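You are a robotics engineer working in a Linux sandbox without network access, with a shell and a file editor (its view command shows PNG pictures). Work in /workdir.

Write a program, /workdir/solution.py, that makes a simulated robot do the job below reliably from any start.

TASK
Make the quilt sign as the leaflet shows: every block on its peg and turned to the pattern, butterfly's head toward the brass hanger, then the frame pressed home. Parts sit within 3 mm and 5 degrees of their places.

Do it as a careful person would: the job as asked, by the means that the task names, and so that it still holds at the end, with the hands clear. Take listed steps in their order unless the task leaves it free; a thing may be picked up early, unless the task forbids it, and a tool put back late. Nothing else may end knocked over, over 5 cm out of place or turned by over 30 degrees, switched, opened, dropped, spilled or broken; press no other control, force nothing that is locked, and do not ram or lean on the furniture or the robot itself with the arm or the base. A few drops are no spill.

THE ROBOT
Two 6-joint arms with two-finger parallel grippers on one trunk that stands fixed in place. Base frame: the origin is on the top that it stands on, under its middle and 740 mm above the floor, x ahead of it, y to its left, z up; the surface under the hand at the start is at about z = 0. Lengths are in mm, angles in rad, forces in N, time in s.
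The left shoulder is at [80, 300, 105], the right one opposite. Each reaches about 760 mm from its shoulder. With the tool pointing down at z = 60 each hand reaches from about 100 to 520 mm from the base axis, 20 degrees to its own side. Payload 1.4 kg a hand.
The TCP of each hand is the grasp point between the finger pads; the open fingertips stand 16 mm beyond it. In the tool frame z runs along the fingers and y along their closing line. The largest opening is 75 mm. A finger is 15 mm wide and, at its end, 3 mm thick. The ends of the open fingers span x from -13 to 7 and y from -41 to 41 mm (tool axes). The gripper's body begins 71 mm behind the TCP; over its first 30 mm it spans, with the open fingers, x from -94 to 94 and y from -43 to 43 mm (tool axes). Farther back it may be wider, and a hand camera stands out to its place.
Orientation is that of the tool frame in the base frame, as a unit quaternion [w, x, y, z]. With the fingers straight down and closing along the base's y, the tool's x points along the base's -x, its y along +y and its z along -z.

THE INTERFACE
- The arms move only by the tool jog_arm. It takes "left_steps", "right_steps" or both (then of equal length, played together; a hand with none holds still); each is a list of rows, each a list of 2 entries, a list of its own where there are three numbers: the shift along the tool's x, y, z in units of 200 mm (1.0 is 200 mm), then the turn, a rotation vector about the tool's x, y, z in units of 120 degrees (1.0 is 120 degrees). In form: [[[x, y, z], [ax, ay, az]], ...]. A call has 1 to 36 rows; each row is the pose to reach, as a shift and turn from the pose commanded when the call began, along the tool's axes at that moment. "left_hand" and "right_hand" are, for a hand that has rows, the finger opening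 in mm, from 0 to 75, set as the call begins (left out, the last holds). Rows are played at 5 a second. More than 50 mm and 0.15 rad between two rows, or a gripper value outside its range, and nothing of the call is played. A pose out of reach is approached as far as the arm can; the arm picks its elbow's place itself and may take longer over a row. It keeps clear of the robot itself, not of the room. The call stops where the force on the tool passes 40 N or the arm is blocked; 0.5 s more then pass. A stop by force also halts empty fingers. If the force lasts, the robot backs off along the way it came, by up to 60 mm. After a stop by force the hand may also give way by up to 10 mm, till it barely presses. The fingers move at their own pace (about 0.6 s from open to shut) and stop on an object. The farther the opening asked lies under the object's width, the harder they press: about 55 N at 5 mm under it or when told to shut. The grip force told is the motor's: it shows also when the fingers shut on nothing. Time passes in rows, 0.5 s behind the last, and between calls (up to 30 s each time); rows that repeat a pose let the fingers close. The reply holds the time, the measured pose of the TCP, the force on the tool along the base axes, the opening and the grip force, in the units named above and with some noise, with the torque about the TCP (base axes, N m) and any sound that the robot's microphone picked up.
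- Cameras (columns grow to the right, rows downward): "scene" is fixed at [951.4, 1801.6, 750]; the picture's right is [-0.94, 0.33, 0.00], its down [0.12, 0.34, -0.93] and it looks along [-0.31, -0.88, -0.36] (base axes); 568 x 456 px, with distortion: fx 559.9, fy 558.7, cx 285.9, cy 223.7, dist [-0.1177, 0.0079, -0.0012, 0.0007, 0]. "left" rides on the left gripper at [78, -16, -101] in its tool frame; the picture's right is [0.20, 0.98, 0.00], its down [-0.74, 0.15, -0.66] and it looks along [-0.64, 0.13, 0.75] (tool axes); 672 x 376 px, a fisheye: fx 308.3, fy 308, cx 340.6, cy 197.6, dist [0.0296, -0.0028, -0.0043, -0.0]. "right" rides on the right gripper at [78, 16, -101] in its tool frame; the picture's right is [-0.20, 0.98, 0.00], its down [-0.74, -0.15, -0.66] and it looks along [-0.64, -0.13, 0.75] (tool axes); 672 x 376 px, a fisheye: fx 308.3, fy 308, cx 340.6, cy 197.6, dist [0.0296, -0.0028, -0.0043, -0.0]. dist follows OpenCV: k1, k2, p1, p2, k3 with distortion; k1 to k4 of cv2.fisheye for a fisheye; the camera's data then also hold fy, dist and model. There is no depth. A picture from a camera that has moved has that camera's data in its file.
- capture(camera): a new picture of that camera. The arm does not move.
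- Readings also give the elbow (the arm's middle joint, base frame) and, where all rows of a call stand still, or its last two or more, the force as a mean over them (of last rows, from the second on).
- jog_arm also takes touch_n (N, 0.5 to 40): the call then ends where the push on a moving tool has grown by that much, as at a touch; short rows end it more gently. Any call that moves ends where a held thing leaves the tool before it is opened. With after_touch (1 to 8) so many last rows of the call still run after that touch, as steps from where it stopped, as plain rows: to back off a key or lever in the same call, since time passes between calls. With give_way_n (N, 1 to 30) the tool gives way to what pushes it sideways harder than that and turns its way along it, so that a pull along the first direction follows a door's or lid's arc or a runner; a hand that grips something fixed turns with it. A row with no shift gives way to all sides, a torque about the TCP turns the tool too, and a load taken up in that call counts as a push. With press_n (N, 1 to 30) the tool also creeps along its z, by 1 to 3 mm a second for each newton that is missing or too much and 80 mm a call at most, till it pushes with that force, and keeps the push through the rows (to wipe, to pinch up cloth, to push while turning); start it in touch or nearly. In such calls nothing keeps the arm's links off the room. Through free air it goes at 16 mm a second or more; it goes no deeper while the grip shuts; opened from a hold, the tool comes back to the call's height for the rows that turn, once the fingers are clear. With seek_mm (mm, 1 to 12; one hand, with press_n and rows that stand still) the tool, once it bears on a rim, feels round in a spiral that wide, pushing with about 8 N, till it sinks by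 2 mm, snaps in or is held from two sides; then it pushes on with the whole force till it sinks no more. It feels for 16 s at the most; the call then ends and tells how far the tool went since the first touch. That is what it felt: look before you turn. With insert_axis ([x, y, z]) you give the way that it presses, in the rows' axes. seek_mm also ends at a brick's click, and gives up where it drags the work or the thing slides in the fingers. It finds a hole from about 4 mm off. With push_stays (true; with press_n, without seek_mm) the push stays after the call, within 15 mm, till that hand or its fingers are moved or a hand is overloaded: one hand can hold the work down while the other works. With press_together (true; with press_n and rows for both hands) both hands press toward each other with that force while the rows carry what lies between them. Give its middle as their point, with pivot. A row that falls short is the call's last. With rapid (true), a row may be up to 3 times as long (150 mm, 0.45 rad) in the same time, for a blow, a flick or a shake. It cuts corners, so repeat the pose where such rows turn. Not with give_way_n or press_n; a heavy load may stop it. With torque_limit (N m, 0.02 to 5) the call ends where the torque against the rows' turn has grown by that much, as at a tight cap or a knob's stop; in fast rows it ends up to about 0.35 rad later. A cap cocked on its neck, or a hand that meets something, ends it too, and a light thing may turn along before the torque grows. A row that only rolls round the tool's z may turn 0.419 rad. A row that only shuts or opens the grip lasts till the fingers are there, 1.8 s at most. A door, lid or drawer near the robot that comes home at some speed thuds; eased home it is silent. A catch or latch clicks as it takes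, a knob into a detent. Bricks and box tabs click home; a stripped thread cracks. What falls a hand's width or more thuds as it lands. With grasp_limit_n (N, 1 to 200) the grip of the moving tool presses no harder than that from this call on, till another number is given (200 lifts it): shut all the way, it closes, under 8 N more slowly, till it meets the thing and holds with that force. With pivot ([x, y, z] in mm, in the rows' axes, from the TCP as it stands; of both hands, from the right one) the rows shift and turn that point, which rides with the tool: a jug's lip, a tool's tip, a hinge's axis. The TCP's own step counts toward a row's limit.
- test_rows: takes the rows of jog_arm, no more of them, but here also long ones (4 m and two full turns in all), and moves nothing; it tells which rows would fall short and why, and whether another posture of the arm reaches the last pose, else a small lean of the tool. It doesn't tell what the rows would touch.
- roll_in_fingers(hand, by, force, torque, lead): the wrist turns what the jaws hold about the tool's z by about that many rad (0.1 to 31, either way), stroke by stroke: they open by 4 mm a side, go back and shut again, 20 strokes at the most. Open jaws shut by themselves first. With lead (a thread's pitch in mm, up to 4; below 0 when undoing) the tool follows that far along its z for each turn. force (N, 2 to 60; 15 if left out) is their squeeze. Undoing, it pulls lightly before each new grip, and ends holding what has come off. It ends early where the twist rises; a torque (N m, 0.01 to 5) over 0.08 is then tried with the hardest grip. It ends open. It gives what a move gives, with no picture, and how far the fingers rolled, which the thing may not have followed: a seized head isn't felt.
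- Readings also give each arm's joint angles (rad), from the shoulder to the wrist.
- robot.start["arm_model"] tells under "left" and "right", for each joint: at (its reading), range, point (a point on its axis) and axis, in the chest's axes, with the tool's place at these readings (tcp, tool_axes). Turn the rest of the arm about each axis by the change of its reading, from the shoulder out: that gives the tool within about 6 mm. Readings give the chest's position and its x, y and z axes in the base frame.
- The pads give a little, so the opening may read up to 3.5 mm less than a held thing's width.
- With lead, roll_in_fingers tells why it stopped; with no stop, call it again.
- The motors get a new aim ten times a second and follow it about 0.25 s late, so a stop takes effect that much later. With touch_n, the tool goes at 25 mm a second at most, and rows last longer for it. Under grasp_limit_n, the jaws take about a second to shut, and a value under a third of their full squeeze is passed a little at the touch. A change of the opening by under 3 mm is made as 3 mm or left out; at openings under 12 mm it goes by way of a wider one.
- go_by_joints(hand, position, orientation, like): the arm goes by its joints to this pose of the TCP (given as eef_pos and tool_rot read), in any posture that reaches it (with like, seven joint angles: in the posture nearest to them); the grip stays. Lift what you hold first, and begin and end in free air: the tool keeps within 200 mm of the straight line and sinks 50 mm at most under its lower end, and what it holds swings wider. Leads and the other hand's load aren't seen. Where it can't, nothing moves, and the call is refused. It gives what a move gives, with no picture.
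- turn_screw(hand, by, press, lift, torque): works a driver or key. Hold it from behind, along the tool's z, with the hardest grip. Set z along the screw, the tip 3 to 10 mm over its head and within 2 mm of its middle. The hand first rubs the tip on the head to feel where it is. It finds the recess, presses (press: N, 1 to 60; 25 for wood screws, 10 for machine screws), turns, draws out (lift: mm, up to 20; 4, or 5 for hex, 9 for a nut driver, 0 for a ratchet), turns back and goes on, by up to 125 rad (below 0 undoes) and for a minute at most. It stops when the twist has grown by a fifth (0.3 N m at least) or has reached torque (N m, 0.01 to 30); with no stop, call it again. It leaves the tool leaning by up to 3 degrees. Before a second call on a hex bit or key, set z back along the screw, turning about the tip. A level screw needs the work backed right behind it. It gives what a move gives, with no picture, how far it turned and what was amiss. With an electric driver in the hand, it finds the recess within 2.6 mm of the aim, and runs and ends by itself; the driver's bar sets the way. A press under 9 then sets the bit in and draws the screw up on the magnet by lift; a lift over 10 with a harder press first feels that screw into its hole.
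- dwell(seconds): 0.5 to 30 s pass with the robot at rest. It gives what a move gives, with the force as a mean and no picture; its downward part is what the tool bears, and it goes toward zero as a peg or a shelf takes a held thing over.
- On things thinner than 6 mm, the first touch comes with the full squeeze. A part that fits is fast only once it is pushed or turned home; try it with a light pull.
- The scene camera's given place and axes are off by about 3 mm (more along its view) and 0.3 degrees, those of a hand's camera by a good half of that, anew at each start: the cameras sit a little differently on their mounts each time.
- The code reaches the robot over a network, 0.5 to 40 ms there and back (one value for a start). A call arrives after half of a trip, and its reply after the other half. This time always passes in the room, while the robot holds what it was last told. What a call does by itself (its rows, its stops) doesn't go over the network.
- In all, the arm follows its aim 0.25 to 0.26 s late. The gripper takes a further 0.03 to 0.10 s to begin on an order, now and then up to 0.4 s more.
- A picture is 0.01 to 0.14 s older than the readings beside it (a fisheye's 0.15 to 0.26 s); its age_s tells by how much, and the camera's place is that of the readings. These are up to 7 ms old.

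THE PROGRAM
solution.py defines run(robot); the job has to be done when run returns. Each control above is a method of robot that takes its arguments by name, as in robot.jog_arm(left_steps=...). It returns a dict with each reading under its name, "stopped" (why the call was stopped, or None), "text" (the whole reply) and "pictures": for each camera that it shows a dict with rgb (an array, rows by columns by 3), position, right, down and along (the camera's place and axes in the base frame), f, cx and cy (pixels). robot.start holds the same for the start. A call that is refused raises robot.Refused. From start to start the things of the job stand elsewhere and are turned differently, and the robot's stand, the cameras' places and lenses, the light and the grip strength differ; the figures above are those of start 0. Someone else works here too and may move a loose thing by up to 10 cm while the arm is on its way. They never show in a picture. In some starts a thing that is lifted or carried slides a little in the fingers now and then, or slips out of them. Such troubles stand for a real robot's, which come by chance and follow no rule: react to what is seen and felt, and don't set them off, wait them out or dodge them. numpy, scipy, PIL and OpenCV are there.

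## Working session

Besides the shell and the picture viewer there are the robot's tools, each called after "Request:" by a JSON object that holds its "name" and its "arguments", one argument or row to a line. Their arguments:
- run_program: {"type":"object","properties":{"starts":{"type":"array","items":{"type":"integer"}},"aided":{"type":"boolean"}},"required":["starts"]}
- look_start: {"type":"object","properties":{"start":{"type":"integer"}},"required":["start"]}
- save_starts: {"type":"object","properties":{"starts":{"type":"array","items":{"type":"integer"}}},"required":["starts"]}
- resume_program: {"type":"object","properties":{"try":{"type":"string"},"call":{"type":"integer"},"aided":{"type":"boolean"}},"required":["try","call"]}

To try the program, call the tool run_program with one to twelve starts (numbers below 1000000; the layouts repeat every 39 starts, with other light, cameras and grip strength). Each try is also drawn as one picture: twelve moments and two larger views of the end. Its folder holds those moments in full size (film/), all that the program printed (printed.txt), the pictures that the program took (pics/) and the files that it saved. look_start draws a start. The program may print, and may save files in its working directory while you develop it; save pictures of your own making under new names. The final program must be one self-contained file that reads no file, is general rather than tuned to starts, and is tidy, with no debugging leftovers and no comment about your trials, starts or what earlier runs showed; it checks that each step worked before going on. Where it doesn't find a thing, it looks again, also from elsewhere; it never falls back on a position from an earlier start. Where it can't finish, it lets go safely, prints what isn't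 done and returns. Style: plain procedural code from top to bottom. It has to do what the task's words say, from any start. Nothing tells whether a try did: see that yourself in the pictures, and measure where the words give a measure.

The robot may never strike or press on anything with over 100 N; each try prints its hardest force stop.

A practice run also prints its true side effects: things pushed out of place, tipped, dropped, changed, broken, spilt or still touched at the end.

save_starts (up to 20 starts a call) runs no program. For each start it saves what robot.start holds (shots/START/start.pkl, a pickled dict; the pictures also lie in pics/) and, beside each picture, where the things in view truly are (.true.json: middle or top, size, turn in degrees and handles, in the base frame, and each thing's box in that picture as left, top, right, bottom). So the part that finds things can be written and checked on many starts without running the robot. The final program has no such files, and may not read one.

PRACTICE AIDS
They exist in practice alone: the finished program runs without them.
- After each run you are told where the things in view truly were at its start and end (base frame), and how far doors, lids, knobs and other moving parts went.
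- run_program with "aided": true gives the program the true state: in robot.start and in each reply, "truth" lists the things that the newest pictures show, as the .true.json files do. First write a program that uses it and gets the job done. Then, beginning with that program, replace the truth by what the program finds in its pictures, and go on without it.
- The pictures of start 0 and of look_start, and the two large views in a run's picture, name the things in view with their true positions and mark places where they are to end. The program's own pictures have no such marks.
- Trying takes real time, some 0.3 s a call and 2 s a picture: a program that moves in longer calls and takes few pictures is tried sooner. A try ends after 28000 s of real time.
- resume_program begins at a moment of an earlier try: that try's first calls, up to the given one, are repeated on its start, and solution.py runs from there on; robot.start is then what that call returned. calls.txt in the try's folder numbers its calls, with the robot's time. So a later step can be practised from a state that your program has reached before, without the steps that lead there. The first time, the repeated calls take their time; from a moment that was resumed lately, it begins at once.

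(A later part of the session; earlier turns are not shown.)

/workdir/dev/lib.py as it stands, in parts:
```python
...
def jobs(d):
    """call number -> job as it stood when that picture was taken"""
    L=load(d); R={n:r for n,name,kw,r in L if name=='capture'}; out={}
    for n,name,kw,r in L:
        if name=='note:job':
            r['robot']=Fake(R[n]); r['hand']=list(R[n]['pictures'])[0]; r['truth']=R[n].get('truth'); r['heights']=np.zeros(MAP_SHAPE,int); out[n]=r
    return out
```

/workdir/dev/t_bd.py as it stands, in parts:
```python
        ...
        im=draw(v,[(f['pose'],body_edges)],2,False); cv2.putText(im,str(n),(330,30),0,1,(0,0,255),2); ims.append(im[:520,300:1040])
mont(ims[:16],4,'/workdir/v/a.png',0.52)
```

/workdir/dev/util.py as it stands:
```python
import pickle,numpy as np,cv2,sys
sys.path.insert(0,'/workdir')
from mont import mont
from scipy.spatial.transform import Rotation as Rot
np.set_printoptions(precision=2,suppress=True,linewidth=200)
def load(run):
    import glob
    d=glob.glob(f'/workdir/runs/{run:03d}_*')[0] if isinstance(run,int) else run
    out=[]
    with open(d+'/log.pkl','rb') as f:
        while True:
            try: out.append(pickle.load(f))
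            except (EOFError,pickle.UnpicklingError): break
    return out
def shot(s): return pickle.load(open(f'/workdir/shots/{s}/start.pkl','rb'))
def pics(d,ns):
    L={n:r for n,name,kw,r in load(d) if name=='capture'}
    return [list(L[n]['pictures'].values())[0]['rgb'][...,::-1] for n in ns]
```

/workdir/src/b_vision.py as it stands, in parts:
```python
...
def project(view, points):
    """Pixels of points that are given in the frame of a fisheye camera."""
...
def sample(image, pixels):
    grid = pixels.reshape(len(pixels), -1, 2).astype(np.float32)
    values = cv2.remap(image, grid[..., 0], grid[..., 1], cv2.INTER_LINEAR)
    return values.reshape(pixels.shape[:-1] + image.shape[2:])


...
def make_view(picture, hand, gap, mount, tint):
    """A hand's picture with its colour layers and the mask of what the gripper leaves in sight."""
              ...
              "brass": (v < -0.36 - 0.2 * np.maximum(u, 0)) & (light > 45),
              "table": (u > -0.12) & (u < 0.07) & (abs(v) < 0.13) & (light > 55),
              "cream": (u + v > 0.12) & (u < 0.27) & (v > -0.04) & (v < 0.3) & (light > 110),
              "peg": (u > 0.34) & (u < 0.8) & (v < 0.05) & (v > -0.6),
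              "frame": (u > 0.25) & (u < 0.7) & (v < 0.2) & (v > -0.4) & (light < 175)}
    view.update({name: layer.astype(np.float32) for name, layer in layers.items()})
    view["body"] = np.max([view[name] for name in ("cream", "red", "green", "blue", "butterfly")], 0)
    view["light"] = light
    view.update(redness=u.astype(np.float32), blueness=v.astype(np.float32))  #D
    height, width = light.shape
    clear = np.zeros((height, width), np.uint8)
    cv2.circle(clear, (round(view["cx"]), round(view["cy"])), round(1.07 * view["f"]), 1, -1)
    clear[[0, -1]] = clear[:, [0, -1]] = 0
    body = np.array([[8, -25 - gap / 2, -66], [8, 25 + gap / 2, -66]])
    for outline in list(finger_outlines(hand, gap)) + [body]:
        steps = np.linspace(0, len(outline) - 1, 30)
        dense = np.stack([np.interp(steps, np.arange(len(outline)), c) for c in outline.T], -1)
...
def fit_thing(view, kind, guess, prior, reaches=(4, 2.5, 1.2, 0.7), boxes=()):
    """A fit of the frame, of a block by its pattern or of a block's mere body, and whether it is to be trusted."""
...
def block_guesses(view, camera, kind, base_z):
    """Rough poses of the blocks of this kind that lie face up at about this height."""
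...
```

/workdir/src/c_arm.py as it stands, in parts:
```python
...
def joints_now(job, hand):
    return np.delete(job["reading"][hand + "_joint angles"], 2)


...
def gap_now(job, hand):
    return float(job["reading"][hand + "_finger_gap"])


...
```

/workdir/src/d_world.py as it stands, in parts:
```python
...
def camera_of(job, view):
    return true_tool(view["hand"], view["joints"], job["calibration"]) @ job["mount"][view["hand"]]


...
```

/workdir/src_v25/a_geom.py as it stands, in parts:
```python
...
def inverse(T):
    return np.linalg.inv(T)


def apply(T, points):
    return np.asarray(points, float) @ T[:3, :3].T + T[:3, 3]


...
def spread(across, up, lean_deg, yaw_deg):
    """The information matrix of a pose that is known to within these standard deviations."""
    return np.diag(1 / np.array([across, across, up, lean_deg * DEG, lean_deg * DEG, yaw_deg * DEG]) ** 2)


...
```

View /workdir/v/l0.png

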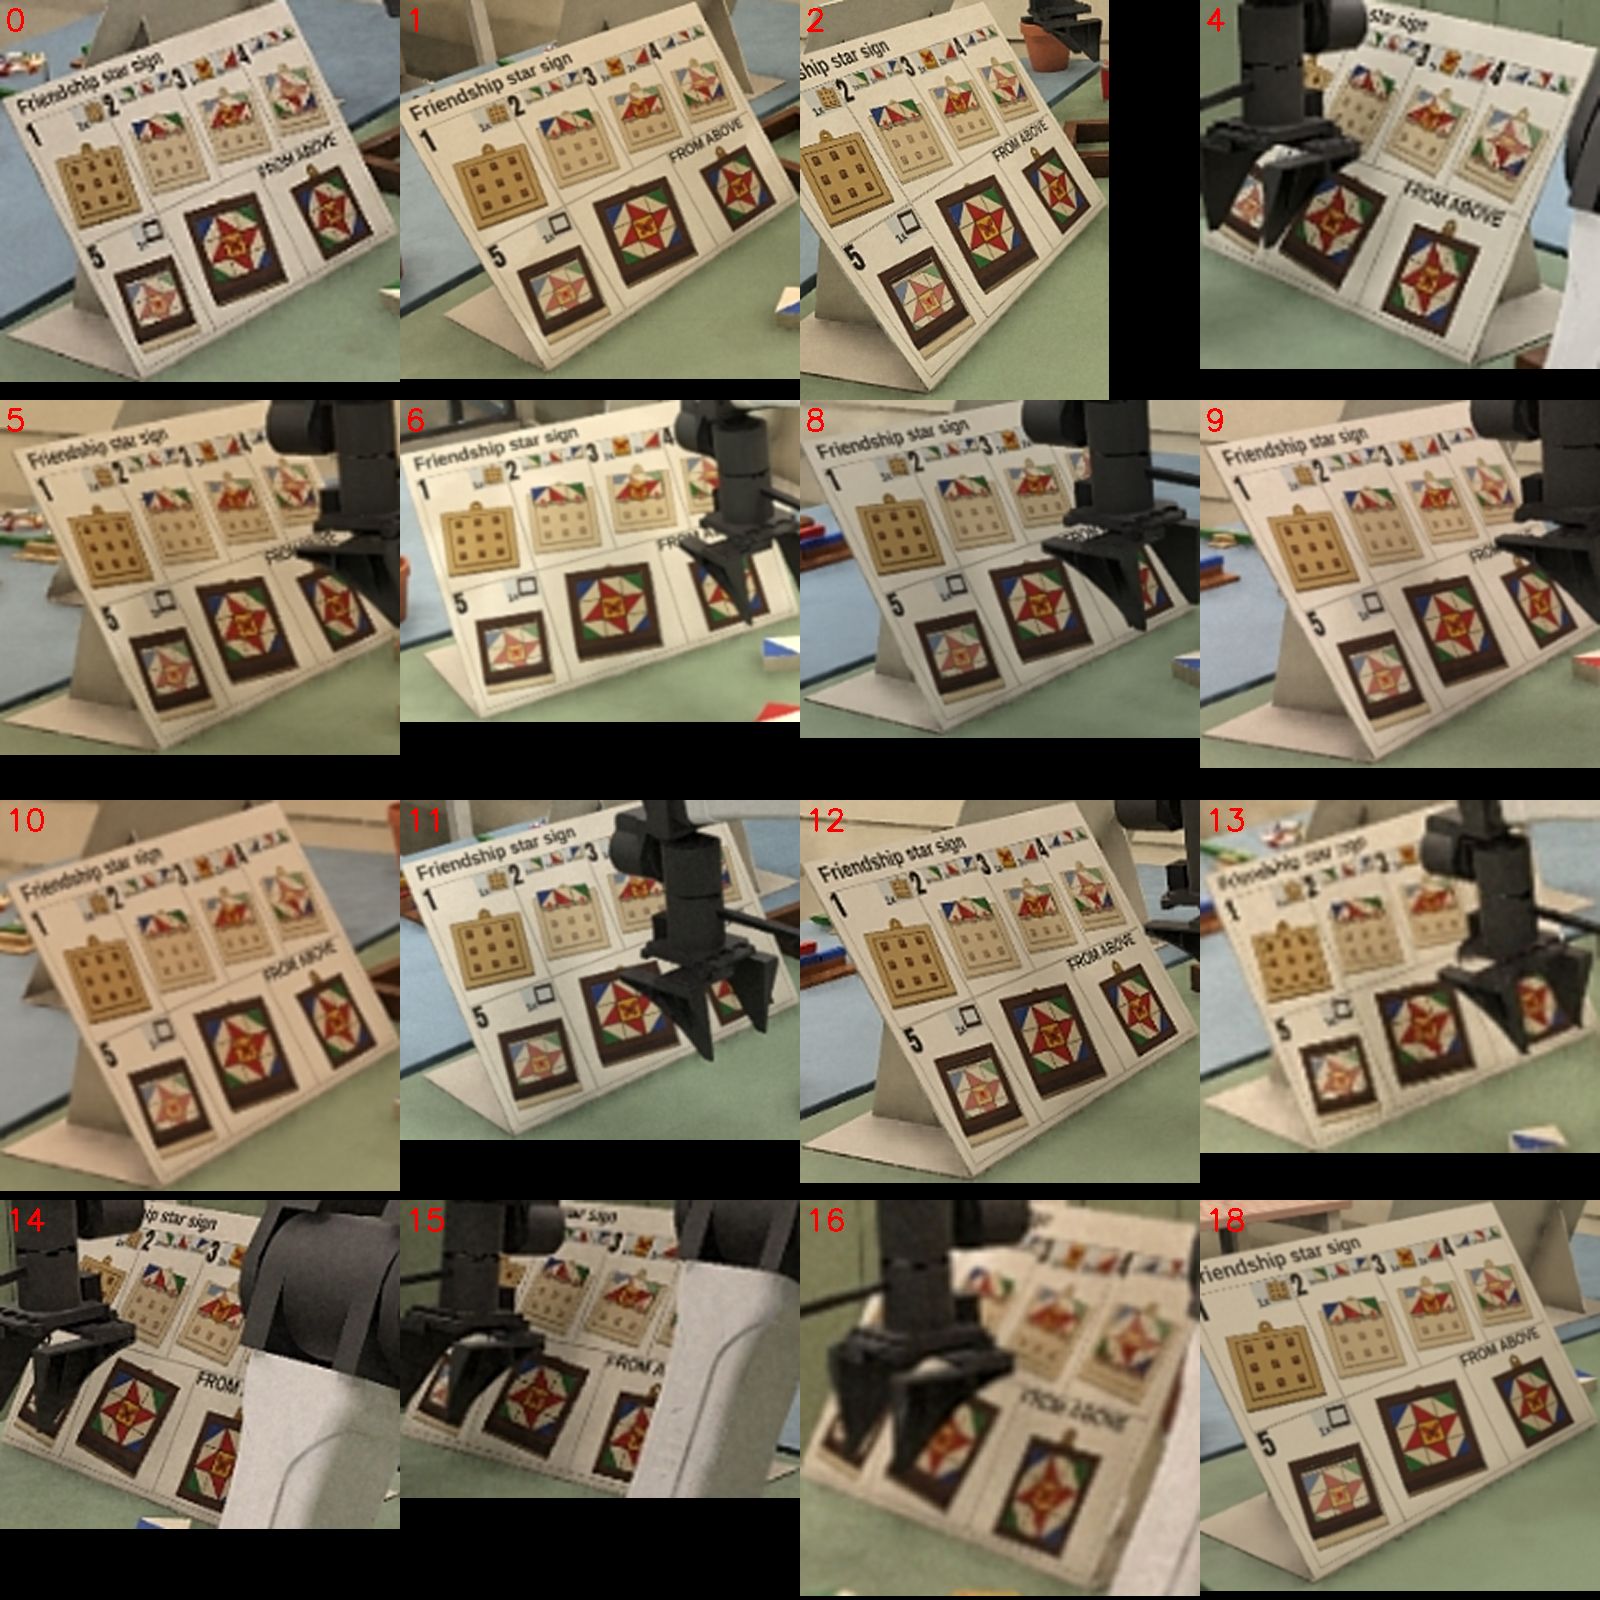

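Request:
{"name": "run_program", "arguments": {
  "starts": [78,80,82,84,85,87,89,90]
}}

```text
start 78: the program ran to its end; ended at 449 s after 290 calls; force stops 0; side effects: none; picture: runs/026_start78/film.png
truly, at the start (base frame, mm): blue quilt block middle [269.0, 356.0, 10.0], turned -164.0 degrees; red quilt block middle [396.0, 350.0, 10.0], turned 106.0 degrees; green quilt block middle [601.0, 285.0, 10.0], turned -148.0 degrees; red quilt block middle [85.0, 94.0, 10.0], turned -2.0 degrees; butterfly block middle [455.0, 459.0, 10.0], turned 55.0 degrees; red quilt block middle [364.0, -226.0, 10.0], turned 65.0 degrees; green quilt block middle [174.0, -35.0, 10.0], turned -100.0 degrees; red quilt block middle [475.0, 305.0, 10.0], turned -60.0 degrees; blue quilt block middle [430.0, 192.0, 10.0], turned 26.0 degrees; quilt sign frame middle [472.0, -86.0, 17.0], turned -142.0 degrees; red enamel paint can middle [304.0, -346.0, 37.0], turned -136.0 degrees; quilt sign board middle [298.0, 127.0, 14.0], turned -135.0 degrees; blue enamel paint can middle [223.0, -400.0, 37.0], turned -148.0 degrees; green enamel paint can middle [173.0, -484.0, 37.0], turned -119.0 degrees; daisy spinner leaflet middle [743.0, -319.0, 133.0], turned 45.0 degrees; quilt sign leaflet middle [792.0, 160.0, 133.0], turned -140.0 degrees
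truly, at the end (base frame, mm): blue quilt block middle [269.0, 356.0, 10.0], turned -164.0 degrees; red quilt block middle [321.0, 173.0, 27.0], turned 135.0 degrees; green quilt block middle [601.0, 285.0, 10.0], turned -148.0 degrees; red quilt block middle [85.0, 94.0, 10.0], turned -2.0 degrees; butterfly block middle [455.0, 459.0, 10.0], turned 55.0 degrees; red quilt block middle [364.0, -226.0, 10.0], turned 65.0 degrees; green quilt block middle [287.0, 68.0, 27.0], turned -135.0 degrees; red quilt block middle [321.0, 104.0, 27.0], turned 45.0 degrees; blue quilt block middle [356.0, 138.0, 27.0], turned -45.0 degrees; quilt sign frame middle [472.0, -86.0, 17.0], turned -142.0 degrees; blue enamel paint can middle [223.0, -400.0, 37.0], turned -148.0 degrees; green enamel paint can middle [173.0, -484.0, 37.0], turned -119.0 degrees; red enamel paint can middle [304.0, -346.0, 37.0], turned -136.0 degrees; clay pot middle [297.0, -693.0, 55.0], turned 45.0 degrees; quilt sign board middle [298.0, 127.0, 14.0], turned -135.0 degrees
Not done: the butterfly block in row 2, column 2; the red block in row 2, column 3; the green block in row 3, column 1; the red block in row 3, column 2; the blue block in row 3, column 3; laying the frame on; pressing the frame home.

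start 80: the program ran to its end; ended at 652 s after 330 calls; force stops 0; side effects: none; picture: runs/026_start80/film.png
truly, at the start (base frame, mm): blue quilt block middle [288.0, 345.0, 10.0], turned 24.0 degrees; red quilt block middle [434.0, 235.0, 10.0], turned 81.0 degrees; green quilt block middle [406.0, 344.0, 10.0], turned -119.0 degrees; red quilt block middle [99.0, 116.0, 10.0], turned 38.0 degrees; butterfly block middle [507.0, 391.0, 10.0], turned 135.0 degrees; red quilt block middle [211.0, -84.0, 10.0], turned -108.0 degrees; green quilt block middle [298.0, -170.0, 10.0], turned 33.0 degrees; red quilt block middle [516.0, 169.0, 10.0], turned 94.0 degrees; blue quilt block middle [588.0, 220.0, 10.0], turned 94.0 degrees; quilt sign frame middle [468.0, -46.0, 17.0], turned -29.0 degrees; red enamel paint can middle [304.0, -346.0, 37.0], turned -136.0 degrees; quilt sign board middle [298.0, 127.0, 14.0], turned -135.0 degrees; blue enamel paint can middle [223.0, -400.0, 37.0], turned -148.0 degrees; green enamel paint can middle [173.0, -484.0, 37.0], turned -119.0 degrees; daisy spinner leaflet middle [743.0, -319.0, 133.0], turned 45.0 degrees; quilt sign leaflet middle [804.0, 183.0, 133.0], turned -139.0 degrees
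truly, at the end (base frame, mm): blue quilt block middle [355.0, 137.0, 27.0], turned -45.0 degrees; red quilt block middle [321.0, 103.0, 27.0], turned 46.0 degrees; green quilt block middle [286.0, 68.0, 27.0], turned -135.0 degrees; red quilt block middle [252.0, 171.0, 27.0], turned -135.0 degrees; butterfly block middle [286.0, 137.0, 27.0], turned -135.0 degrees; red quilt block middle [321.0, 172.0, 27.0], turned 135.0 degrees; green quilt block middle [286.0, 206.0, 27.0], turned 45.0 degrees; red quilt block middle [251.0, 103.0, 27.0], turned -46.0 degrees; blue quilt block middle [217.0, 137.0, 27.0], turned 135.0 degrees; quilt sign frame middle [286.0, 137.0, 30.0], turned 45.0 degrees; blue enamel paint can middle [223.0, -400.0, 37.0], turned -148.0 degrees; red enamel paint can middle [304.0, -346.0, 37.0], turned -136.0 degrees; green enamel paint can middle [173.0, -484.0, 37.0], turned -119.0 degrees; clay pot middle [297.0, -693.0, 55.0], turned 45.0 degrees; quilt sign board middle [298.0, 126.0, 14.0], turned -135.0 degrees
The quilt sign is made.

start 82: the program ran to its end; ended at 781 s after 378 calls; force stops 0; side effects: none; picture: runs/026_start82/film.png
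truly, at the start (base frame, mm): blue quilt block middle [278.0, 269.0, 10.0], turned -86.0 degrees; red quilt block middle [237.0, 58.0, 10.0], turned -175.0 degrees; green quilt block middle [157.0, 89.0, 10.0], turned 56.0 degrees; red quilt block middle [584.0, -342.0, 10.0], turned 56.0 degrees; butterfly block middle [321.0, 137.0, 10.0], turned 131.0 degrees; red quilt block middle [287.0, -432.0, 10.0], turned -62.0 degrees; green quilt block middle [632.0, -244.0, 10.0], turned -8.0 degrees; red quilt block middle [397.0, 37.0, 10.0], turned -91.0 degrees; blue quilt block middle [228.0, 185.0, 10.0], turned -131.0 degrees; quilt sign frame middle [570.0, -59.0, 17.0], turned -9.0 degrees; quilt sign leaflet middle [606.0, 306.0, 133.0], turned -93.0 degrees; quilt sign board middle [321.0, -100.0, 14.0], turned -90.0 degrees; red enamel paint can middle [660.0, -430.0, 37.0], turned -91.0 degrees; blue enamel paint can middle [640.0, -525.0, 37.0], turned -103.0 degrees; green enamel paint can middle [665.0, -620.0, 37.0], turned -74.0 degrees
truly, at the end (base frame, mm): blue quilt block middle [256.0, -150.0, 27.0], turned -180.0 degrees; red quilt block middle [354.0, -100.0, 27.0], turned 90.0 degrees; green quilt block middle [354.0, -150.0, 27.0], turned -90.0 degrees; red quilt block middle [256.0, -100.0, 27.0], turned -90.0 degrees; butterfly block middle [305.0, -100.0, 27.0], turned -90.0 degrees; red quilt block middle [305.0, -150.0, 27.0], turned 0.0 degrees; green quilt block middle [256.0, -52.0, 27.0], turned 91.0 degrees; red quilt block middle [305.0, -52.0, 27.0], turned -180.0 degrees; blue quilt block middle [353.0, -52.0, 27.0], turned 1.0 degrees; quilt sign frame middle [305.0, -101.0, 30.0], turned 0.0 degrees; quilt sign board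 middle [321.0, -101.0, 14.0], turned -90.0 degrees; quilt sign leaflet middle [606.0, 306.0, 133.0], turned -93.0 degrees
The quilt sign is made.

start 84: the program ran to its end; ended at 726 s after 353 calls; force stops 0; side effects: none; picture: runs/026_start84/film.png
truly, at the start (base frame, mm): blue quilt block middle [473.0, 144.0, 10.0], turned 78.0 degrees; red quilt block middle [127.0, 115.0, 10.0], turned -41.0 degrees; green quilt block middle [389.0, 152.0, 10.0], turned -59.0 degrees; red quilt block middle [355.0, -379.0, 10.0], turned 20.0 degrees; butterfly block middle [206.0, 143.0, 10.0], turned 72.0 degrees; red quilt block middle [307.0, -199.0, 10.0], turned -88.0 degrees; green quilt block middle [409.0, -189.0, 10.0], turned 15.0 degrees; red quilt block middle [332.0, 339.0, 10.0], turned -54.0 degrees; blue quilt block middle [461.0, 245.0, 10.0], turned 55.0 degrees; quilt sign frame middle [608.0, -39.0, 17.0], turned -1.0 degrees; quilt sign leaflet middle [647.0, 368.0, 133.0], turned -91.0 degrees; red enamel paint can middle [660.0, -330.0, 37.0], turned -91.0 degrees; blue enamel paint can middle [640.0, -425.0, 37.0], turned -103.0 degrees; quilt sign board middle [321.0, 0.0, 14.0], turned -90.0 degrees; green enamel paint can middle [665.0, -520.0, 37.0], turned -74.0 degrees
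truly, at the end (base frame, mm): blue quilt block middle [256.0, -50.0, 27.0], turned 180.0 degrees; red quilt block middle [354.0, -1.0, 27.0], turned 90.0 degrees; green quilt block middle [256.0, 49.0, 27.0], turned 90.0 degrees; red quilt block middle [256.0, 0.0, 27.0], turned -90.0 degrees; butterfly block middle [305.0, 0.0, 27.0], turned -90.0 degrees; red quilt block middle [305.0, -49.0, 27.0], turned 0.0 degrees; green quilt block middle [354.0, -49.0, 27.0], turned -90.0 degrees; red quilt block middle [305.0, 48.0, 27.0], turned 180.0 degrees; blue quilt block middle [354.0, 48.0, 27.0], turned 0.0 degrees; quilt sign frame middle [305.0, 0.0, 30.0], turned 0.0 degrees; quilt sign leaflet middle [647.0, 368.0, 133.0], turned -91.0 degrees
The quilt sign is made.

start 85: the program ran to its end; ended at 786 s after 399 calls; force stops 0; side effects: none; picture: runs/026_start85/film.png
truly, at the start (base frame, mm): blue quilt block middle [492.0, 293.0, 10.0], turned 136.0 degrees; red quilt block middle [565.0, 235.0, 10.0], turned 17.0 degrees; green quilt block middle [434.0, 588.0, 10.0], turned 4.0 degrees; red quilt block middle [255.0, -53.0, 10.0], turned -149.0 degrees; butterfly block middle [252.0, 354.0, 10.0], turned -30.0 degrees; red quilt block middle [287.0, 51.0, 10.0], turned 98.0 degrees; green quilt block middle [335.0, -175.0, 10.0], turned 6.0 degrees; red quilt block middle [676.0, 316.0, 10.0], turned -179.0 degrees; blue quilt block middle [505.0, 526.0, 10.0], turned 107.0 degrees; quilt sign frame middle [481.0, -43.0, 17.0], turned 146.0 degrees; red enamel paint can middle [375.0, -276.0, 37.0], turned -136.0 degrees; blue enamel paint can middle [293.0, -329.0, 37.0], turned -148.0 degrees; green enamel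 paint can middle [244.0, -414.0, 37.0], turned -119.0 degrees; clay pot middle [368.0, -622.0, 55.0], turned 45.0 degrees; daisy spinner leaflet middle [814.0, -248.0, 133.0], turned 45.0 degrees
truly, at the end (base frame, mm): blue quilt block middle [425.0, 209.0, 27.0], turned -45.0 degrees; red quilt block middle [322.0, 174.0, 27.0], turned -45.0 degrees; green quilt block middle [357.0, 277.0, 27.0], turned 45.0 degrees; red quilt block middle [391.0, 243.0, 27.0], turned 135.0 degrees; butterfly block middle [357.0, 209.0, 27.0], turned -135.0 degrees; red quilt block middle [391.0, 174.0, 27.0], turned 45.0 degrees; green quilt block middle [357.0, 139.0, 27.0], turned -135.0 degrees; red quilt block middle [322.0, 243.0, 27.0], turned -135.0 degrees; blue quilt block middle [288.0, 208.0, 27.0], turned 135.0 degrees; quilt sign frame middle [357.0, 209.0, 30.0], turned 45.0 degrees; green enamel paint can middle [244.0, -414.0, 37.0], turned -119.0 degrees; blue enamel paint can middle [293.0, -329.0, 37.0], turned -148.0 degrees; red enamel paint can middle [375.0, -276.0, 37.0], turned -136.0 degrees; clay pot middle [368.0, -622.0, 55.0], turned 45.0 degrees; quilt sign board middle [368.0, 197.0, 14.0], turned -135.0 degrees
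The quilt sign is made.

start 87: the program ran to its end; ended at 869 s after 426 calls; force stops 0; side effects: none; picture: runs/026_start87/film.png
truly, at the start (base frame, mm): blue quilt block middle [158.0, 207.0, 10.0], turned 39.0 degrees; red quilt block middle [462.0, 119.0, 10.0], turned 41.0 degrees; green quilt block middle [236.0, 47.0, 10.0], turned 106.0 degrees; red quilt block middle [322.0, -256.0, 10.0], turned 168.0 degrees; butterfly block middle [263.0, 140.0, 10.0], turned 159.0 degrees; red quilt block middle [479.0, -391.0, 10.0], turned -115.0 degrees; green quilt block middle [494.0, -219.0, 10.0], turned 0.0 degrees; red quilt block middle [474.0, 209.0, 10.0], turned 69.0 degrees; blue quilt block middle [261.0, 229.0, 10.0], turned -159.0 degrees; quilt sign frame middle [559.0, -53.0, 17.0], turned -85.0 degrees; quilt sign leaflet middle [638.0, 295.0, 133.0], turned -84.0 degrees; quilt sign board middle [321.0, -100.0, 14.0], turned -90.0 degrees; red enamel paint can middle [660.0, -430.0, 37.0], turned -91.0 degrees; blue enamel paint can middle [640.0, -525.0, 37.0], turned -103.0 degrees; green enamel paint can middle [665.0, -620.0, 37.0], turned -74.0 degrees
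truly, at the end (base frame, mm): blue quilt block middle [257.0, -149.0, 27.0], turned -180.0 degrees; red quilt block middle [305.0, -149.0, 27.0], turned 0.0 degrees; green quilt block middle [257.0, -51.0, 27.0], turned 90.0 degrees; red quilt block middle [355.0, -100.0, 27.0], turned 90.0 degrees; butterfly block middle [306.0, -100.0, 27.0], turned -89.0 degrees; red quilt block middle [306.0, -52.0, 27.0], turned 180.0 degrees; green quilt block middle [355.0, -149.0, 27.0], turned -90.0 degrees; red quilt block middle [257.0, -100.0, 27.0], turned -90.0 degrees; blue quilt block middle [354.0, -52.0, 27.0], turned 0.0 degrees; quilt sign frame middle [305.0, -100.0, 30.0], turned 0.0 degrees; quilt sign board middle [321.0, -100.0, 14.0], turned -90.0 degrees
The quilt sign is made.

start 89: the program ran to its end; ended at 684 s after 333 calls; force stops 0; side effects: none; picture: runs/026_start89/film.png
truly, at the start (base frame, mm): blue quilt block middle [398.0, 44.0, 10.0], turned 1.0 degrees; red quilt block middle [97.0, 76.0, 10.0], turned -169.0 degrees; green quilt block middle [256.0, 295.0, 10.0], turned -22.0 degrees; red quilt block middle [493.0, -228.0, 10.0], turned -117.0 degrees; butterfly block middle [268.0, 117.0, 10.0], turned -115.0 degrees; red quilt block middle [454.0, -351.0, 10.0], turned -68.0 degrees; green quilt block middle [428.0, -465.0, 10.0], turned -16.0 degrees; red quilt block middle [246.0, 191.0, 10.0], turned 92.0 degrees; blue quilt block middle [364.0, 196.0, 10.0], turned -128.0 degrees; quilt sign frame middle [648.0, -164.0, 17.0], turned 85.0 degrees; quilt sign board middle [321.0, -100.0, 14.0], turned -90.0 degrees; quilt sign leaflet middle [656.0, 238.0, 133.0], turned -93.0 degrees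; red enamel paint can middle [660.0, -430.0, 37.0], turned -91.0 degrees; blue enamel paint can middle [640.0, -525.0, 37.0], turned -103.0 degrees; green enamel paint can middle [665.0, -620.0, 37.0], turned -74.0 degrees
truly, at the end (base frame, mm): blue quilt block middle [354.0, -52.0, 27.0], turned 0.0 degrees; red quilt block middle [256.0, -101.0, 27.0], turned -90.0 degrees; green quilt block middle [256.0, -52.0, 27.0], turned 90.0 degrees; red quilt block middle [304.0, -52.0, 27.0], turned -180.0 degrees; butterfly block middle [305.0, -100.0, 27.0], turned -90.0 degrees; red quilt block middle [353.0, -100.0, 27.0], turned 90.0 degrees; green quilt block middle [353.0, -149.0, 27.0], turned -91.0 degrees; red quilt block middle [305.0, -149.0, 27.0], turned 0.0 degrees; blue quilt block middle [256.0, -149.0, 27.0], turned -180.0 degrees; quilt sign frame middle [305.0, -100.0, 30.0], turned -180.0 degrees; quilt sign board middle [321.0, -100.0, 14.0], turned -90.0 degrees
The quilt sign is made.

start 90: the program ran to its end; ended at 688 s after 345 calls; force stops 0; side effects: none; picture: runs/026_start90/film.png
truly, at the start (base frame, mm): blue quilt block middle [354.0, 254.0, 10.0], turned -19.0 degrees; green quilt block middle [255.0, 308.0, 10.0], turned -89.0 degrees; red quilt block middle [407.0, -318.0, 10.0], turned 56.0 degrees; butterfly block middle [228.0, 222.0, 10.0], turned -86.0 degrees; red quilt block middle [316.0, -293.0, 10.0], turned -40.0 degrees; green quilt block middle [602.0, -279.0, 10.0], turned -126.0 degrees; red quilt block middle [451.0, 202.0, 10.0], turned -48.0 degrees; blue quilt block middle [295.0, 160.0, 10.0], turned 177.0 degrees; quilt sign frame middle [566.0, -51.0, 17.0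], turned 68.0 degrees; quilt sign leaflet middle [645.0, 374.0, 133.0], turned -84.0 degrees; quilt sign board middle [321.0, -50.0, 14.0], turned -90.0 degrees; red enamel paint can middle [660.0, -380.0, 37.0], turned -91.0 degrees; green enamel paint can middle [665.0, -570.0, 37.0], turned -74.0 degrees
truly, at the end (base frame, mm): blue quilt block middle [353.0, -2.0, 27.0], turned 0.0 degrees; red quilt block middle [305.0, -2.0, 27.0], turned -180.0 degrees; green quilt block middle [354.0, -99.0, 27.0], turned -89.0 degrees; red quilt block middle [305.0, -99.0, 27.0], turned 1.0 degrees; butterfly block middle [304.0, -50.0, 27.0], turned -90.0 degrees; red quilt block middle [354.0, -50.0, 27.0], turned 90.0 degrees; green quilt block middle [256.0, -2.0, 27.0], turned 90.0 degrees; red quilt block middle [256.0, -50.0, 27.0], turned -90.0 degrees; blue quilt block middle [256.0, -99.0, 27.0], turned -180.0 degrees; quilt sign frame middle [305.0, -50.0, 30.0], turned 90.0 degrees; quilt sign board middle [321.0, -50.0, 14.0], turned -90.0 degrees; quilt sign leaflet middle [645.0, 374.0, 133.0], turned -84.0 degrees
The quilt sign is made.
```

```bash
cd /workdir/dev; python3 dig.py 026_start78; grep -n "DUMP\|ERROR" ../runs/026_start78/notes.txt; python3 dig.py 026 | grep -n '[A-Z]\{4,\}\|sss\|==' | cut -c1-220
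```

```text
== 026_start78

28 (-1,1) |28 bl l0 c0 430,192: pp f47 aL2 f57 k
54 (0,1) |54 re l0 c1 475,306: p f47 aL2 f57 k
76 (1,1) |76 gr l0 c1 174,-35: p f47 aL6 f57 k
97 (-1,0) |97 re l0 c1 396,350: p f47 aL1 f57 k
118 (0,0)ssssssssssssssssssssssssssssssssssssssssssssssssssssssss
26:28 DUMP survey [('red', ([393.7, 347.4])), ('red', ([471.1, 303.4])), ('green', ([596.3, 282.7])), ('blue', ([268.4, 357.6])), ('blue', ([429.9, 191.8])), ('green', ([173.5, -35.3])), ('red', ([83.4, 92.6])), ('red', ([363.6, -226.2])), ('frame', ([471.2, -87. ]))]
1:== 026_start78
7:118 (0,0)ssssssssssssssssssssssssssssssssssssssssssssssssssssssss
8:== 026_start80
20:287 frame |287 fr l0 c1 468,-49: p f21 aL9 f36  fr0.93 PRESS@309 snap@319 fr0.94
21:== 026_start82
33:333 frame |333 fr r20 c4 577,-57: p f21 aL10 f36  fr0.95 PRESS@356 snap@367 fr0.95
34:== 026_start84
43:229 (0,-1) |229 re r0> c6 356,-381: p f47  LOST@244 f72  |248 re r0 c1 325,-280: p f47 aL7 f57 k
46:301 frame |301 fr r30 c5 607,-40: p f22 aaL6 f36  fr0.93 PRESS@329 snap@342 fr0.93
47:== 026_start85
56:247 (0,-1) |247 re l38> c10 674,314: pppp f47  f72  |277 re l0 c1 478,374: pp f47  SWING@288aL8 f57 k
59:350 frame |350 fr l0 c2 488,-41: pp f22 aaL9 f36  fr0.96 PRESS@378 snap@388 fr0.89
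60:== 026_start87
67:206 (1,0) |206 re l10> c7 460,116: p f47  f72  |227 re r10 c6 351,101: pp f47  SWING@245aL11L10aL11L10aL7 f57 k
72:382 frame |382 fr r0 c2 561,-53: p f22 aL4 f36  fr0.99 PRESS@404 snap@415 fr0.95
73:== 026_start89
85:287 frame |287 fr r30 c6 650,-163: p f22 aaL8 f35  fr0.96 PRESS@312 snap@322 fr0.92
86:== 026_start90
98:295 frame |295 fr r20 c4 571,-52:  SWING@297p f21 aaaL9 f35  fr0.88 PRESS@324 snap@334 fr0.95
```

```bash
cd /workdir/dev; cat > t_bf.py <<'EOF'
from lib import *
d=sys.argv[1]; P=np.array([float(x) for x in sys.argv[2].split(',')]); kind=sys.argv[3]
J=jobs(d); ims=[]
for n,job in J.items():
    h=job['hand']; pic=job['robot'].r['pictures'][h]
    view=make_view(pic,h,gap_now(job,h),job['mount'][h],job['tint'][h]); view.update(hand=h,joints=joints_now(job,h))
    cam=camera_of(job,view); p=apply(inverse(cam),np.r_[P,20][None]); px=project(view,p)
    if sample(view['clear'],px)[0]<0.5: continue
    u,v=np.round(px[0]).astype(int)
    G=block_guesses(view,cam,kind,0)
    fits=[fit_thing(view,kind,inverse(cam)@T,spread(10,8,3,10)) for T in G]
    w=(slice(max(v-6,0),v+7),slice(max(u-6,0),u+7))
    print(n,h,'range',round(np.linalg.norm(p)),(u,v),'tint',job['tint'][h],'u,v,l',np.median(view['redness'][w]).round(2),np.percentile(view['blueness'][w],[20,50]).round(2),np.median(view['light'][w]).round(),'mask',view[kind][w].mean().round(2),[(T[:2,3].round(),round(f['share'],2),int(f['count']),round(f['face'],2)) for T,f in zip(G,fits)])
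    ims.append((n,view))
out=[]
for n,view in ims[:6]:
    im=view['image'].astype(np.uint8)[...,::-1].copy(); cv2.putText(im,str(n),(5,25),0,0.8,(0,0,255),2); out.append(im)
while len(out)%2: out.append(out[0]*0)
cv2.imwrite('/workdir/v/a.png',np.vstack([np.hstack(out[i:i+2]) for i in range(0,len(out),2)]))
EOF
python3 t_bf.py /workdir/runs/026_start78 455,459 butterfly
```

```text
5 left range 383 (np.int64(260), np.int64(227)) tint [ 0.   -0.24] u,v,l 0.0 [-0.36 -0.28] 261.0 mask 0.0 []
11 left range 468 (np.int64(626), np.int64(150)) tint [ 0.   -0.24] u,v,l 0.01 [-0.18 -0.12] 262.0 mask 0.0 []
33 left range 373 (np.int64(513), np.int64(272)) tint [ 0.   -0.24] u,v,l 0.26 [-0.22 -0.16] 256.0 mask 0.0 []
37 left range 349 (np.int64(537), np.int64(321)) tint [ 0.   -0.24] u,v,l 0.22 [-0.12 -0.07] 256.0 mask 0.0 []
43 left range 356 (np.int64(526), np.int64(302)) tint [ 0.   -0.24] u,v,l 0.25 [-0.17 -0.11] 255.0 mask 0.0 []
79 left range 633 (np.int64(616), np.int64(298)) tint [ 0.   -0.24] u,v,l 0.08 [-0.46 -0.11] 258.0 mask 0.21 []
82 left range 624 (np.int64(634), np.int64(324)) tint [ 0.   -0.24] u,v,l 0.09 [-0.97 -0.13] 256.0 mask 0.31 []
86 left range 631 (np.int64(628), np.int64(309)) tint [ 0.   -0.24] u,v,l 0.06 [-0.66 -0.09] 259.0 mask 0.25 []
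100 left range 196 (np.int64(533), np.int64(18)) tint [ 0.   -0.24] u,v,l 0.3 [-0.19 -0.07] 189.0 mask 0.0 []
103 left range 151 (np.int64(584), np.int64(43)) tint [ 0.   -0.24] u,v,l 0.28 [-0.17 -0.04] 177.0 mask 0.0 []
107 left range 172 (np.int64(548), np.int64(30)) tint [ 0.   -0.24] u,v,l 0.29 [-0.19 -0.04] 182.0 mask 0.0 []
124 left range 435 (np.int64(554), np.int64(197)) tint [ 0.   -0.24] u,v,l 0.39 [-0.3  -0.23] 254.0 mask 0.0 []
127 left range 389 (np.int64(367), np.int64(238)) tint [ 0.   -0.24] u,v,l 0.45 [-0.36 -0.23] 253.0 mask 0.05 []
135 right range 795 (np.int64(635), np.int64(261)) tint [ 0.03 -0.26] u,v,l 0.24 [-0.71 -0.31] 241.0 mask 0.28 []
158 left range 353 (np.int64(591), np.int64(161)) tint [ 0.   -0.24] u,v,l 0.32 [-0.22 -0.16] 251.0 mask 0.0 []
164 left range 271 (np.int64(212), np.int64(156)) tint [ 0.   -0.24] u,v,l 0.34 [-0.31 -0.18] 228.0 mask 0.04 []
173 left range 479 (np.int64(644), np.int64(148)) tint [ 0.   -0.24] u,v,l 0.3 [-0.24 -0.19] 254.0 mask 0.0 []
176 left range 424 (np.int64(484), np.int64(238)) tint [ 0.   -0.24] u,v,l 0.43 [-0.3 -0.2] 251.0 mask 0.04 []
179 left range 396 (np.int64(287), np.int64(246)) tint [ 0.   -0.24] u,v,l 0.48 [-0.36 -0.21] 253.0 mask 0.07 []
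182 left range 412 (np.int64(101), np.int64(164)) tint [ 0.   -0.24] u,v,l 0.38 [-0.28 -0.22] 255.0 mask 0.0 []
187 right range 829 (np.int64(143), np.int64(329)) tint [ 0.03 -0.26] u,v,l 0.18 [-0.62 -0.21] 240.0 mask 0.25 []
208 right range 794 (np.int64(634), np.int64(261)) tint [ 0.03 -0.26] u,v,l 0.18 [-0.39 -0.25] 237.0 mask 0.14 []
219 left range 435 (np.int64(551), np.int64(202)) tint [ 0.   -0.24] u,v,l 0.37 [-0.29 -0.22] 254.0 mask 0.0 []
222 left range 390 (np.int64(367), np.int64(242)) tint [ 0.   -0.24] u,v,l 0.44 [-0.32 -0.22] 254.0 mask 0.05 []
231 left range 353 (np.int64(590), np.int64(160)) tint [ 0.   -0.24] u,v,l 0.38 [-0.26 -0.19] 242.0 mask 0.0 []
237 left range 270 (np.int64(216), np.int64(161)) tint [ 0.   -0.24] u,v,l 0.33 [-0.31 -0.18] 222.0 mask 0.05 []
251 right range 830 (np.int64(143), np.int64(328)) tint [ 0.03 -0.26] u,v,l 0.16 [-0.62 -0.22] 244.0 mask 0.25 []
277 left range 478 (np.int64(642), np.int64(150)) tint [ 0.   -0.24] u,v,l 0.25 [-0.19 -0.15] 255.0 mask 0.0 []
283 left range 398 (np.int64(287), np.int64(250)) tint [ 0.   -0.24] u,v,l 0.43 [-0.32 -0.22] 253.0 mask 0.03 []
286 left range 413 (np.int64(101), np.int64(168)) tint [ 0.   -0.24] u,v,l 0.44 [-0.31 -0.22] 252.0 mask 0.04 []
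```

View /workdir/v/a.png

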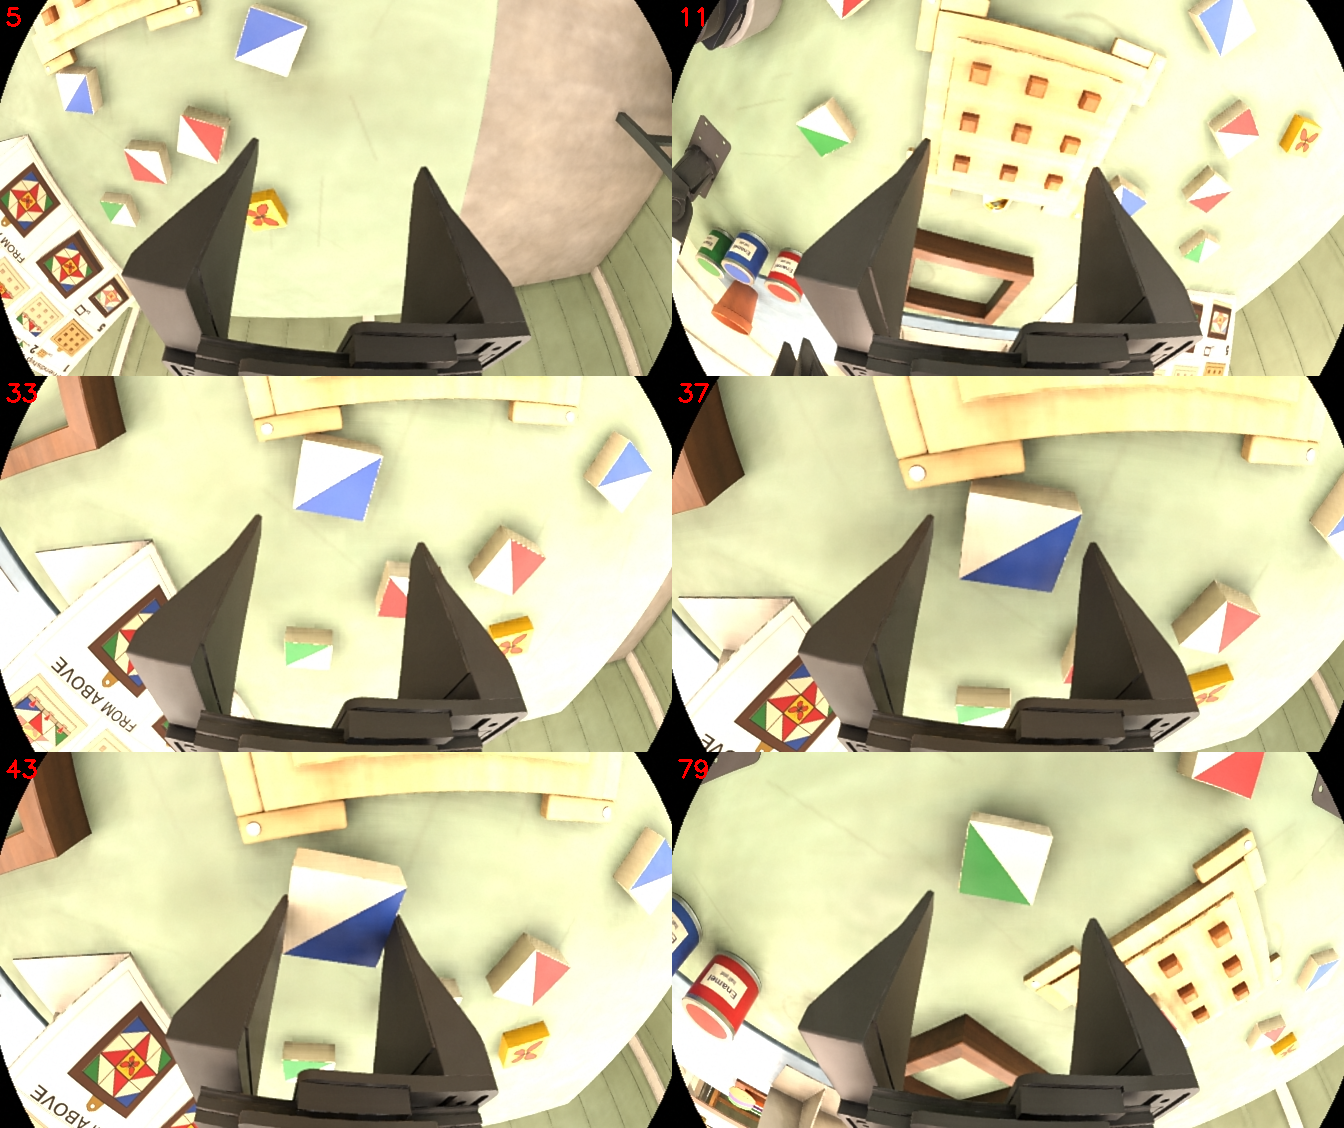

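Request:
{"name": "save_starts", "arguments": {
  "starts": [1000,1001,1002,1003,1004,1005,1006,1007,1008,1009,1010,1011,1012,1013,1014,1015,1016,1017,1018,1019]
}}

```text
shots/1000: start.pkl, pics/000_scene.true.json, pics/000_right.true.json, pics/000_left.true.json
shots/1001: start.pkl, pics/000_scene.true.json, pics/000_right.true.json, pics/000_left.true.json
shots/1002: start.pkl, pics/000_scene.true.json, pics/000_right.true.json, pics/000_left.true.json
shots/1003: start.pkl, pics/000_scene.true.json, pics/000_right.true.json, pics/000_left.true.json
shots/1004: start.pkl, pics/000_scene.true.json, pics/000_right.true.json, pics/000_left.true.json
shots/1005: start.pkl, pics/000_scene.true.json, pics/000_right.true.json, pics/000_left.true.json
shots/1006: start.pkl, pics/000_scene.true.json, pics/000_right.true.json, pics/000_left.true.json
shots/1007: start.pkl, pics/000_scene.true.json, pics/000_right.true.json, pics/000_left.true.json
shots/1008: start.pkl, pics/000_scene.true.json, pics/000_right.true.json, pics/000_left.true.json
shots/1009: start.pkl, pics/000_scene.true.json, pics/000_right.true.json, pics/000_left.true.json
shots/1010: start.pkl, pics/000_scene.true.json, pics/000_right.true.json, pics/000_left.true.json
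shots/1011: start.pkl, pics/000_scene.true.json, pics/000_right.true.json, pics/000_left.true.json
shots/1012: start.pkl, pics/000_scene.true.json, pics/000_right.true.json, pics/000_left.true.json
shots/1013: start.pkl, pics/000_scene.true.json, pics/000_right.true.json, pics/000_left.true.json
shots/1014: start.pkl, pics/000_scene.true.json, pics/000_right.true.json, pics/000_left.true.json
shots/1015: start.pkl, pics/000_scene.true.json, pics/000_right.true.json, pics/000_left.true.json
shots/1016: start.pkl, pics/000_scene.true.json, pics/000_right.true.json, pics/000_left.true.json
shots/1017: start.pkl, pics/000_scene.true.json, pics/000_right.true.json, pics/000_left.true.json
shots/1018: start.pkl, pics/000_scene.true.json, pics/000_right.true.json, pics/000_left.true.json
shots/1019: start.pkl, pics/000_scene.true.json, pics/000_right.true.json, pics/000_left.true.json
```

Request:
{"name": "save_starts", "arguments": {
  "starts": [1020,1021,1022,1023,1024,1025,1026,1027,1028,1029,1030,1031,1032,1033,1034,1035,1036,1037,1038,1039]
}}

```text
shots/1020: start.pkl, pics/000_scene.true.json, pics/000_right.true.json, pics/000_left.true.json
shots/1021: start.pkl, pics/000_scene.true.json, pics/000_right.true.json, pics/000_left.true.json
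shots/1022: start.pkl, pics/000_scene.true.json, pics/000_right.true.json, pics/000_left.true.json
shots/1023: start.pkl, pics/000_scene.true.json, pics/000_right.true.json, pics/000_left.true.json
shots/1024: start.pkl, pics/000_scene.true.json, pics/000_right.true.json, pics/000_left.true.json
shots/1025: start.pkl, pics/000_scene.true.json, pics/000_right.true.json, pics/000_left.true.json
shots/1026: start.pkl, pics/000_scene.true.json, pics/000_right.true.json, pics/000_left.true.json
shots/1027: start.pkl, pics/000_scene.true.json, pics/000_right.true.json, pics/000_left.true.json
shots/1028: start.pkl, pics/000_scene.true.json, pics/000_right.true.json, pics/000_left.true.json
shots/1029: start.pkl, pics/000_scene.true.json, pics/000_right.true.json, pics/000_left.true.json
shots/1030: start.pkl, pics/000_scene.true.json, pics/000_right.true.json, pics/000_left.true.json
shots/1031: start.pkl, pics/000_scene.true.json, pics/000_right.true.json, pics/000_left.true.json
shots/1032: start.pkl, pics/000_scene.true.json, pics/000_right.true.json, pics/000_left.true.json
shots/1033: start.pkl, pics/000_scene.true.json, pics/000_right.true.json, pics/000_left.true.json
shots/1034: start.pkl, pics/000_scene.true.json, pics/000_right.true.json, pics/000_left.true.json
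shots/1035: start.pkl, pics/000_scene.true.json, pics/000_right.true.json, pics/000_left.true.json
shots/1036: start.pkl, pics/000_scene.true.json, pics/000_right.true.json, pics/000_left.true.json
shots/1037: start.pkl, pics/000_scene.true.json, pics/000_right.true.json, pics/000_left.true.json
shots/1038: start.pkl, pics/000_scene.true.json, pics/000_right.true.json, pics/000_left.true.json
shots/1039: start.pkl, pics/000_scene.true.json, pics/000_right.true.json, pics/000_left.true.json
```

Request:
{"name": "save_starts", "arguments": {
  "starts": [1040,1041,1042,1043,1044,1045,1046,1047,1048,1049,1050,1051,1052,1053,1054,1055,1056,1057,1058,1059]
}}

```text
shots/1040: start.pkl, pics/000_scene.true.json, pics/000_right.true.json, pics/000_left.true.json
shots/1041: start.pkl, pics/000_scene.true.json, pics/000_right.true.json, pics/000_left.true.json
shots/1042: start.pkl, pics/000_scene.true.json, pics/000_right.true.json, pics/000_left.true.json
shots/1043: start.pkl, pics/000_scene.true.json, pics/000_right.true.json, pics/000_left.true.json
shots/1044: start.pkl, pics/000_scene.true.json, pics/000_right.true.json, pics/000_left.true.json
shots/1045: start.pkl, pics/000_scene.true.json, pics/000_right.true.json, pics/000_left.true.json
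shots/1046: start.pkl, pics/000_scene.true.json, pics/000_right.true.json, pics/000_left.true.json
shots/1047: start.pkl, pics/000_scene.true.json, pics/000_right.true.json, pics/000_left.true.json
shots/1048: start.pkl, pics/000_scene.true.json, pics/000_right.true.json, pics/000_left.true.json
shots/1049: start.pkl, pics/000_scene.true.json, pics/000_right.true.json, pics/000_left.true.json
shots/1050: start.pkl, pics/000_scene.true.json, pics/000_right.true.json, pics/000_left.true.json
shots/1051: start.pkl, pics/000_scene.true.json, pics/000_right.true.json, pics/000_left.true.json
shots/1052: start.pkl, pics/000_scene.true.json, pics/000_right.true.json, pics/000_left.true.json
shots/1053: start.pkl, pics/000_scene.true.json, pics/000_right.true.json, pics/000_left.true.json
shots/1054: start.pkl, pics/000_scene.true.json, pics/000_right.true.json, pics/000_left.true.json
shots/1055: start.pkl, pics/000_scene.true.json, pics/000_right.true.json, pics/000_left.true.json
shots/1056: start.pkl, pics/000_scene.true.json, pics/000_right.true.json, pics/000_left.true.json
shots/1057: start.pkl, pics/000_scene.true.json, pics/000_right.true.json, pics/000_left.true.json
shots/1058: start.pkl, pics/000_scene.true.json, pics/000_right.true.json, pics/000_left.true.json
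shots/1059: start.pkl, pics/000_scene.true.json, pics/000_right.true.json, pics/000_left.true.json
```

Request:
{"name": "save_starts", "arguments": {
  "starts": [1060,1061,1062,1063,1064,1065,1066,1067,1068,1069,1070,1071,1072,1073,1074,1075,1076,1077,1078,1079]
}}

```text
shots/1060: start.pkl, pics/000_scene.true.json, pics/000_right.true.json, pics/000_left.true.json
shots/1061: start.pkl, pics/000_scene.true.json, pics/000_right.true.json, pics/000_left.true.json
shots/1062: start.pkl, pics/000_scene.true.json, pics/000_right.true.json, pics/000_left.true.json
shots/1063: start.pkl, pics/000_scene.true.json, pics/000_right.true.json, pics/000_left.true.json
shots/1064: start.pkl, pics/000_scene.true.json, pics/000_right.true.json, pics/000_left.true.json
shots/1065: start.pkl, pics/000_scene.true.json, pics/000_right.true.json, pics/000_left.true.json
shots/1066: start.pkl, pics/000_scene.true.json, pics/000_right.true.json, pics/000_left.true.json
shots/1067: start.pkl, pics/000_scene.true.json, pics/000_right.true.json, pics/000_left.true.json
shots/1068: start.pkl, pics/000_scene.true.json, pics/000_right.true.json, pics/000_left.true.json
shots/1069: start.pkl, pics/000_scene.true.json, pics/000_right.true.json, pics/000_left.true.json
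shots/1070: start.pkl, pics/000_scene.true.json, pics/000_right.true.json, pics/000_left.true.json
shots/1071: start.pkl, pics/000_scene.true.json, pics/000_right.true.json, pics/000_left.true.json
shots/1072: start.pkl, pics/000_scene.true.json, pics/000_right.true.json, pics/000_left.true.json
shots/1073: start.pkl, pics/000_scene.true.json, pics/000_right.true.json, pics/000_left.true.json
shots/1074: start.pkl, pics/000_scene.true.json, pics/000_right.true.json, pics/000_left.true.json
shots/1075: start.pkl, pics/000_scene.true.json, pics/000_right.true.json, pics/000_left.true.json
shots/1076: start.pkl, pics/000_scene.true.json, pics/000_right.true.json, pics/000_left.true.json
shots/1077: start.pkl, pics/000_scene.true.json, pics/000_right.true.json, pics/000_left.true.json
shots/1078: start.pkl, pics/000_scene.true.json, pics/000_right.true.json, pics/000_left.true.json
shots/1079: start.pkl, pics/000_scene.true.json, pics/000_right.true.json, pics/000_left.true.json
```

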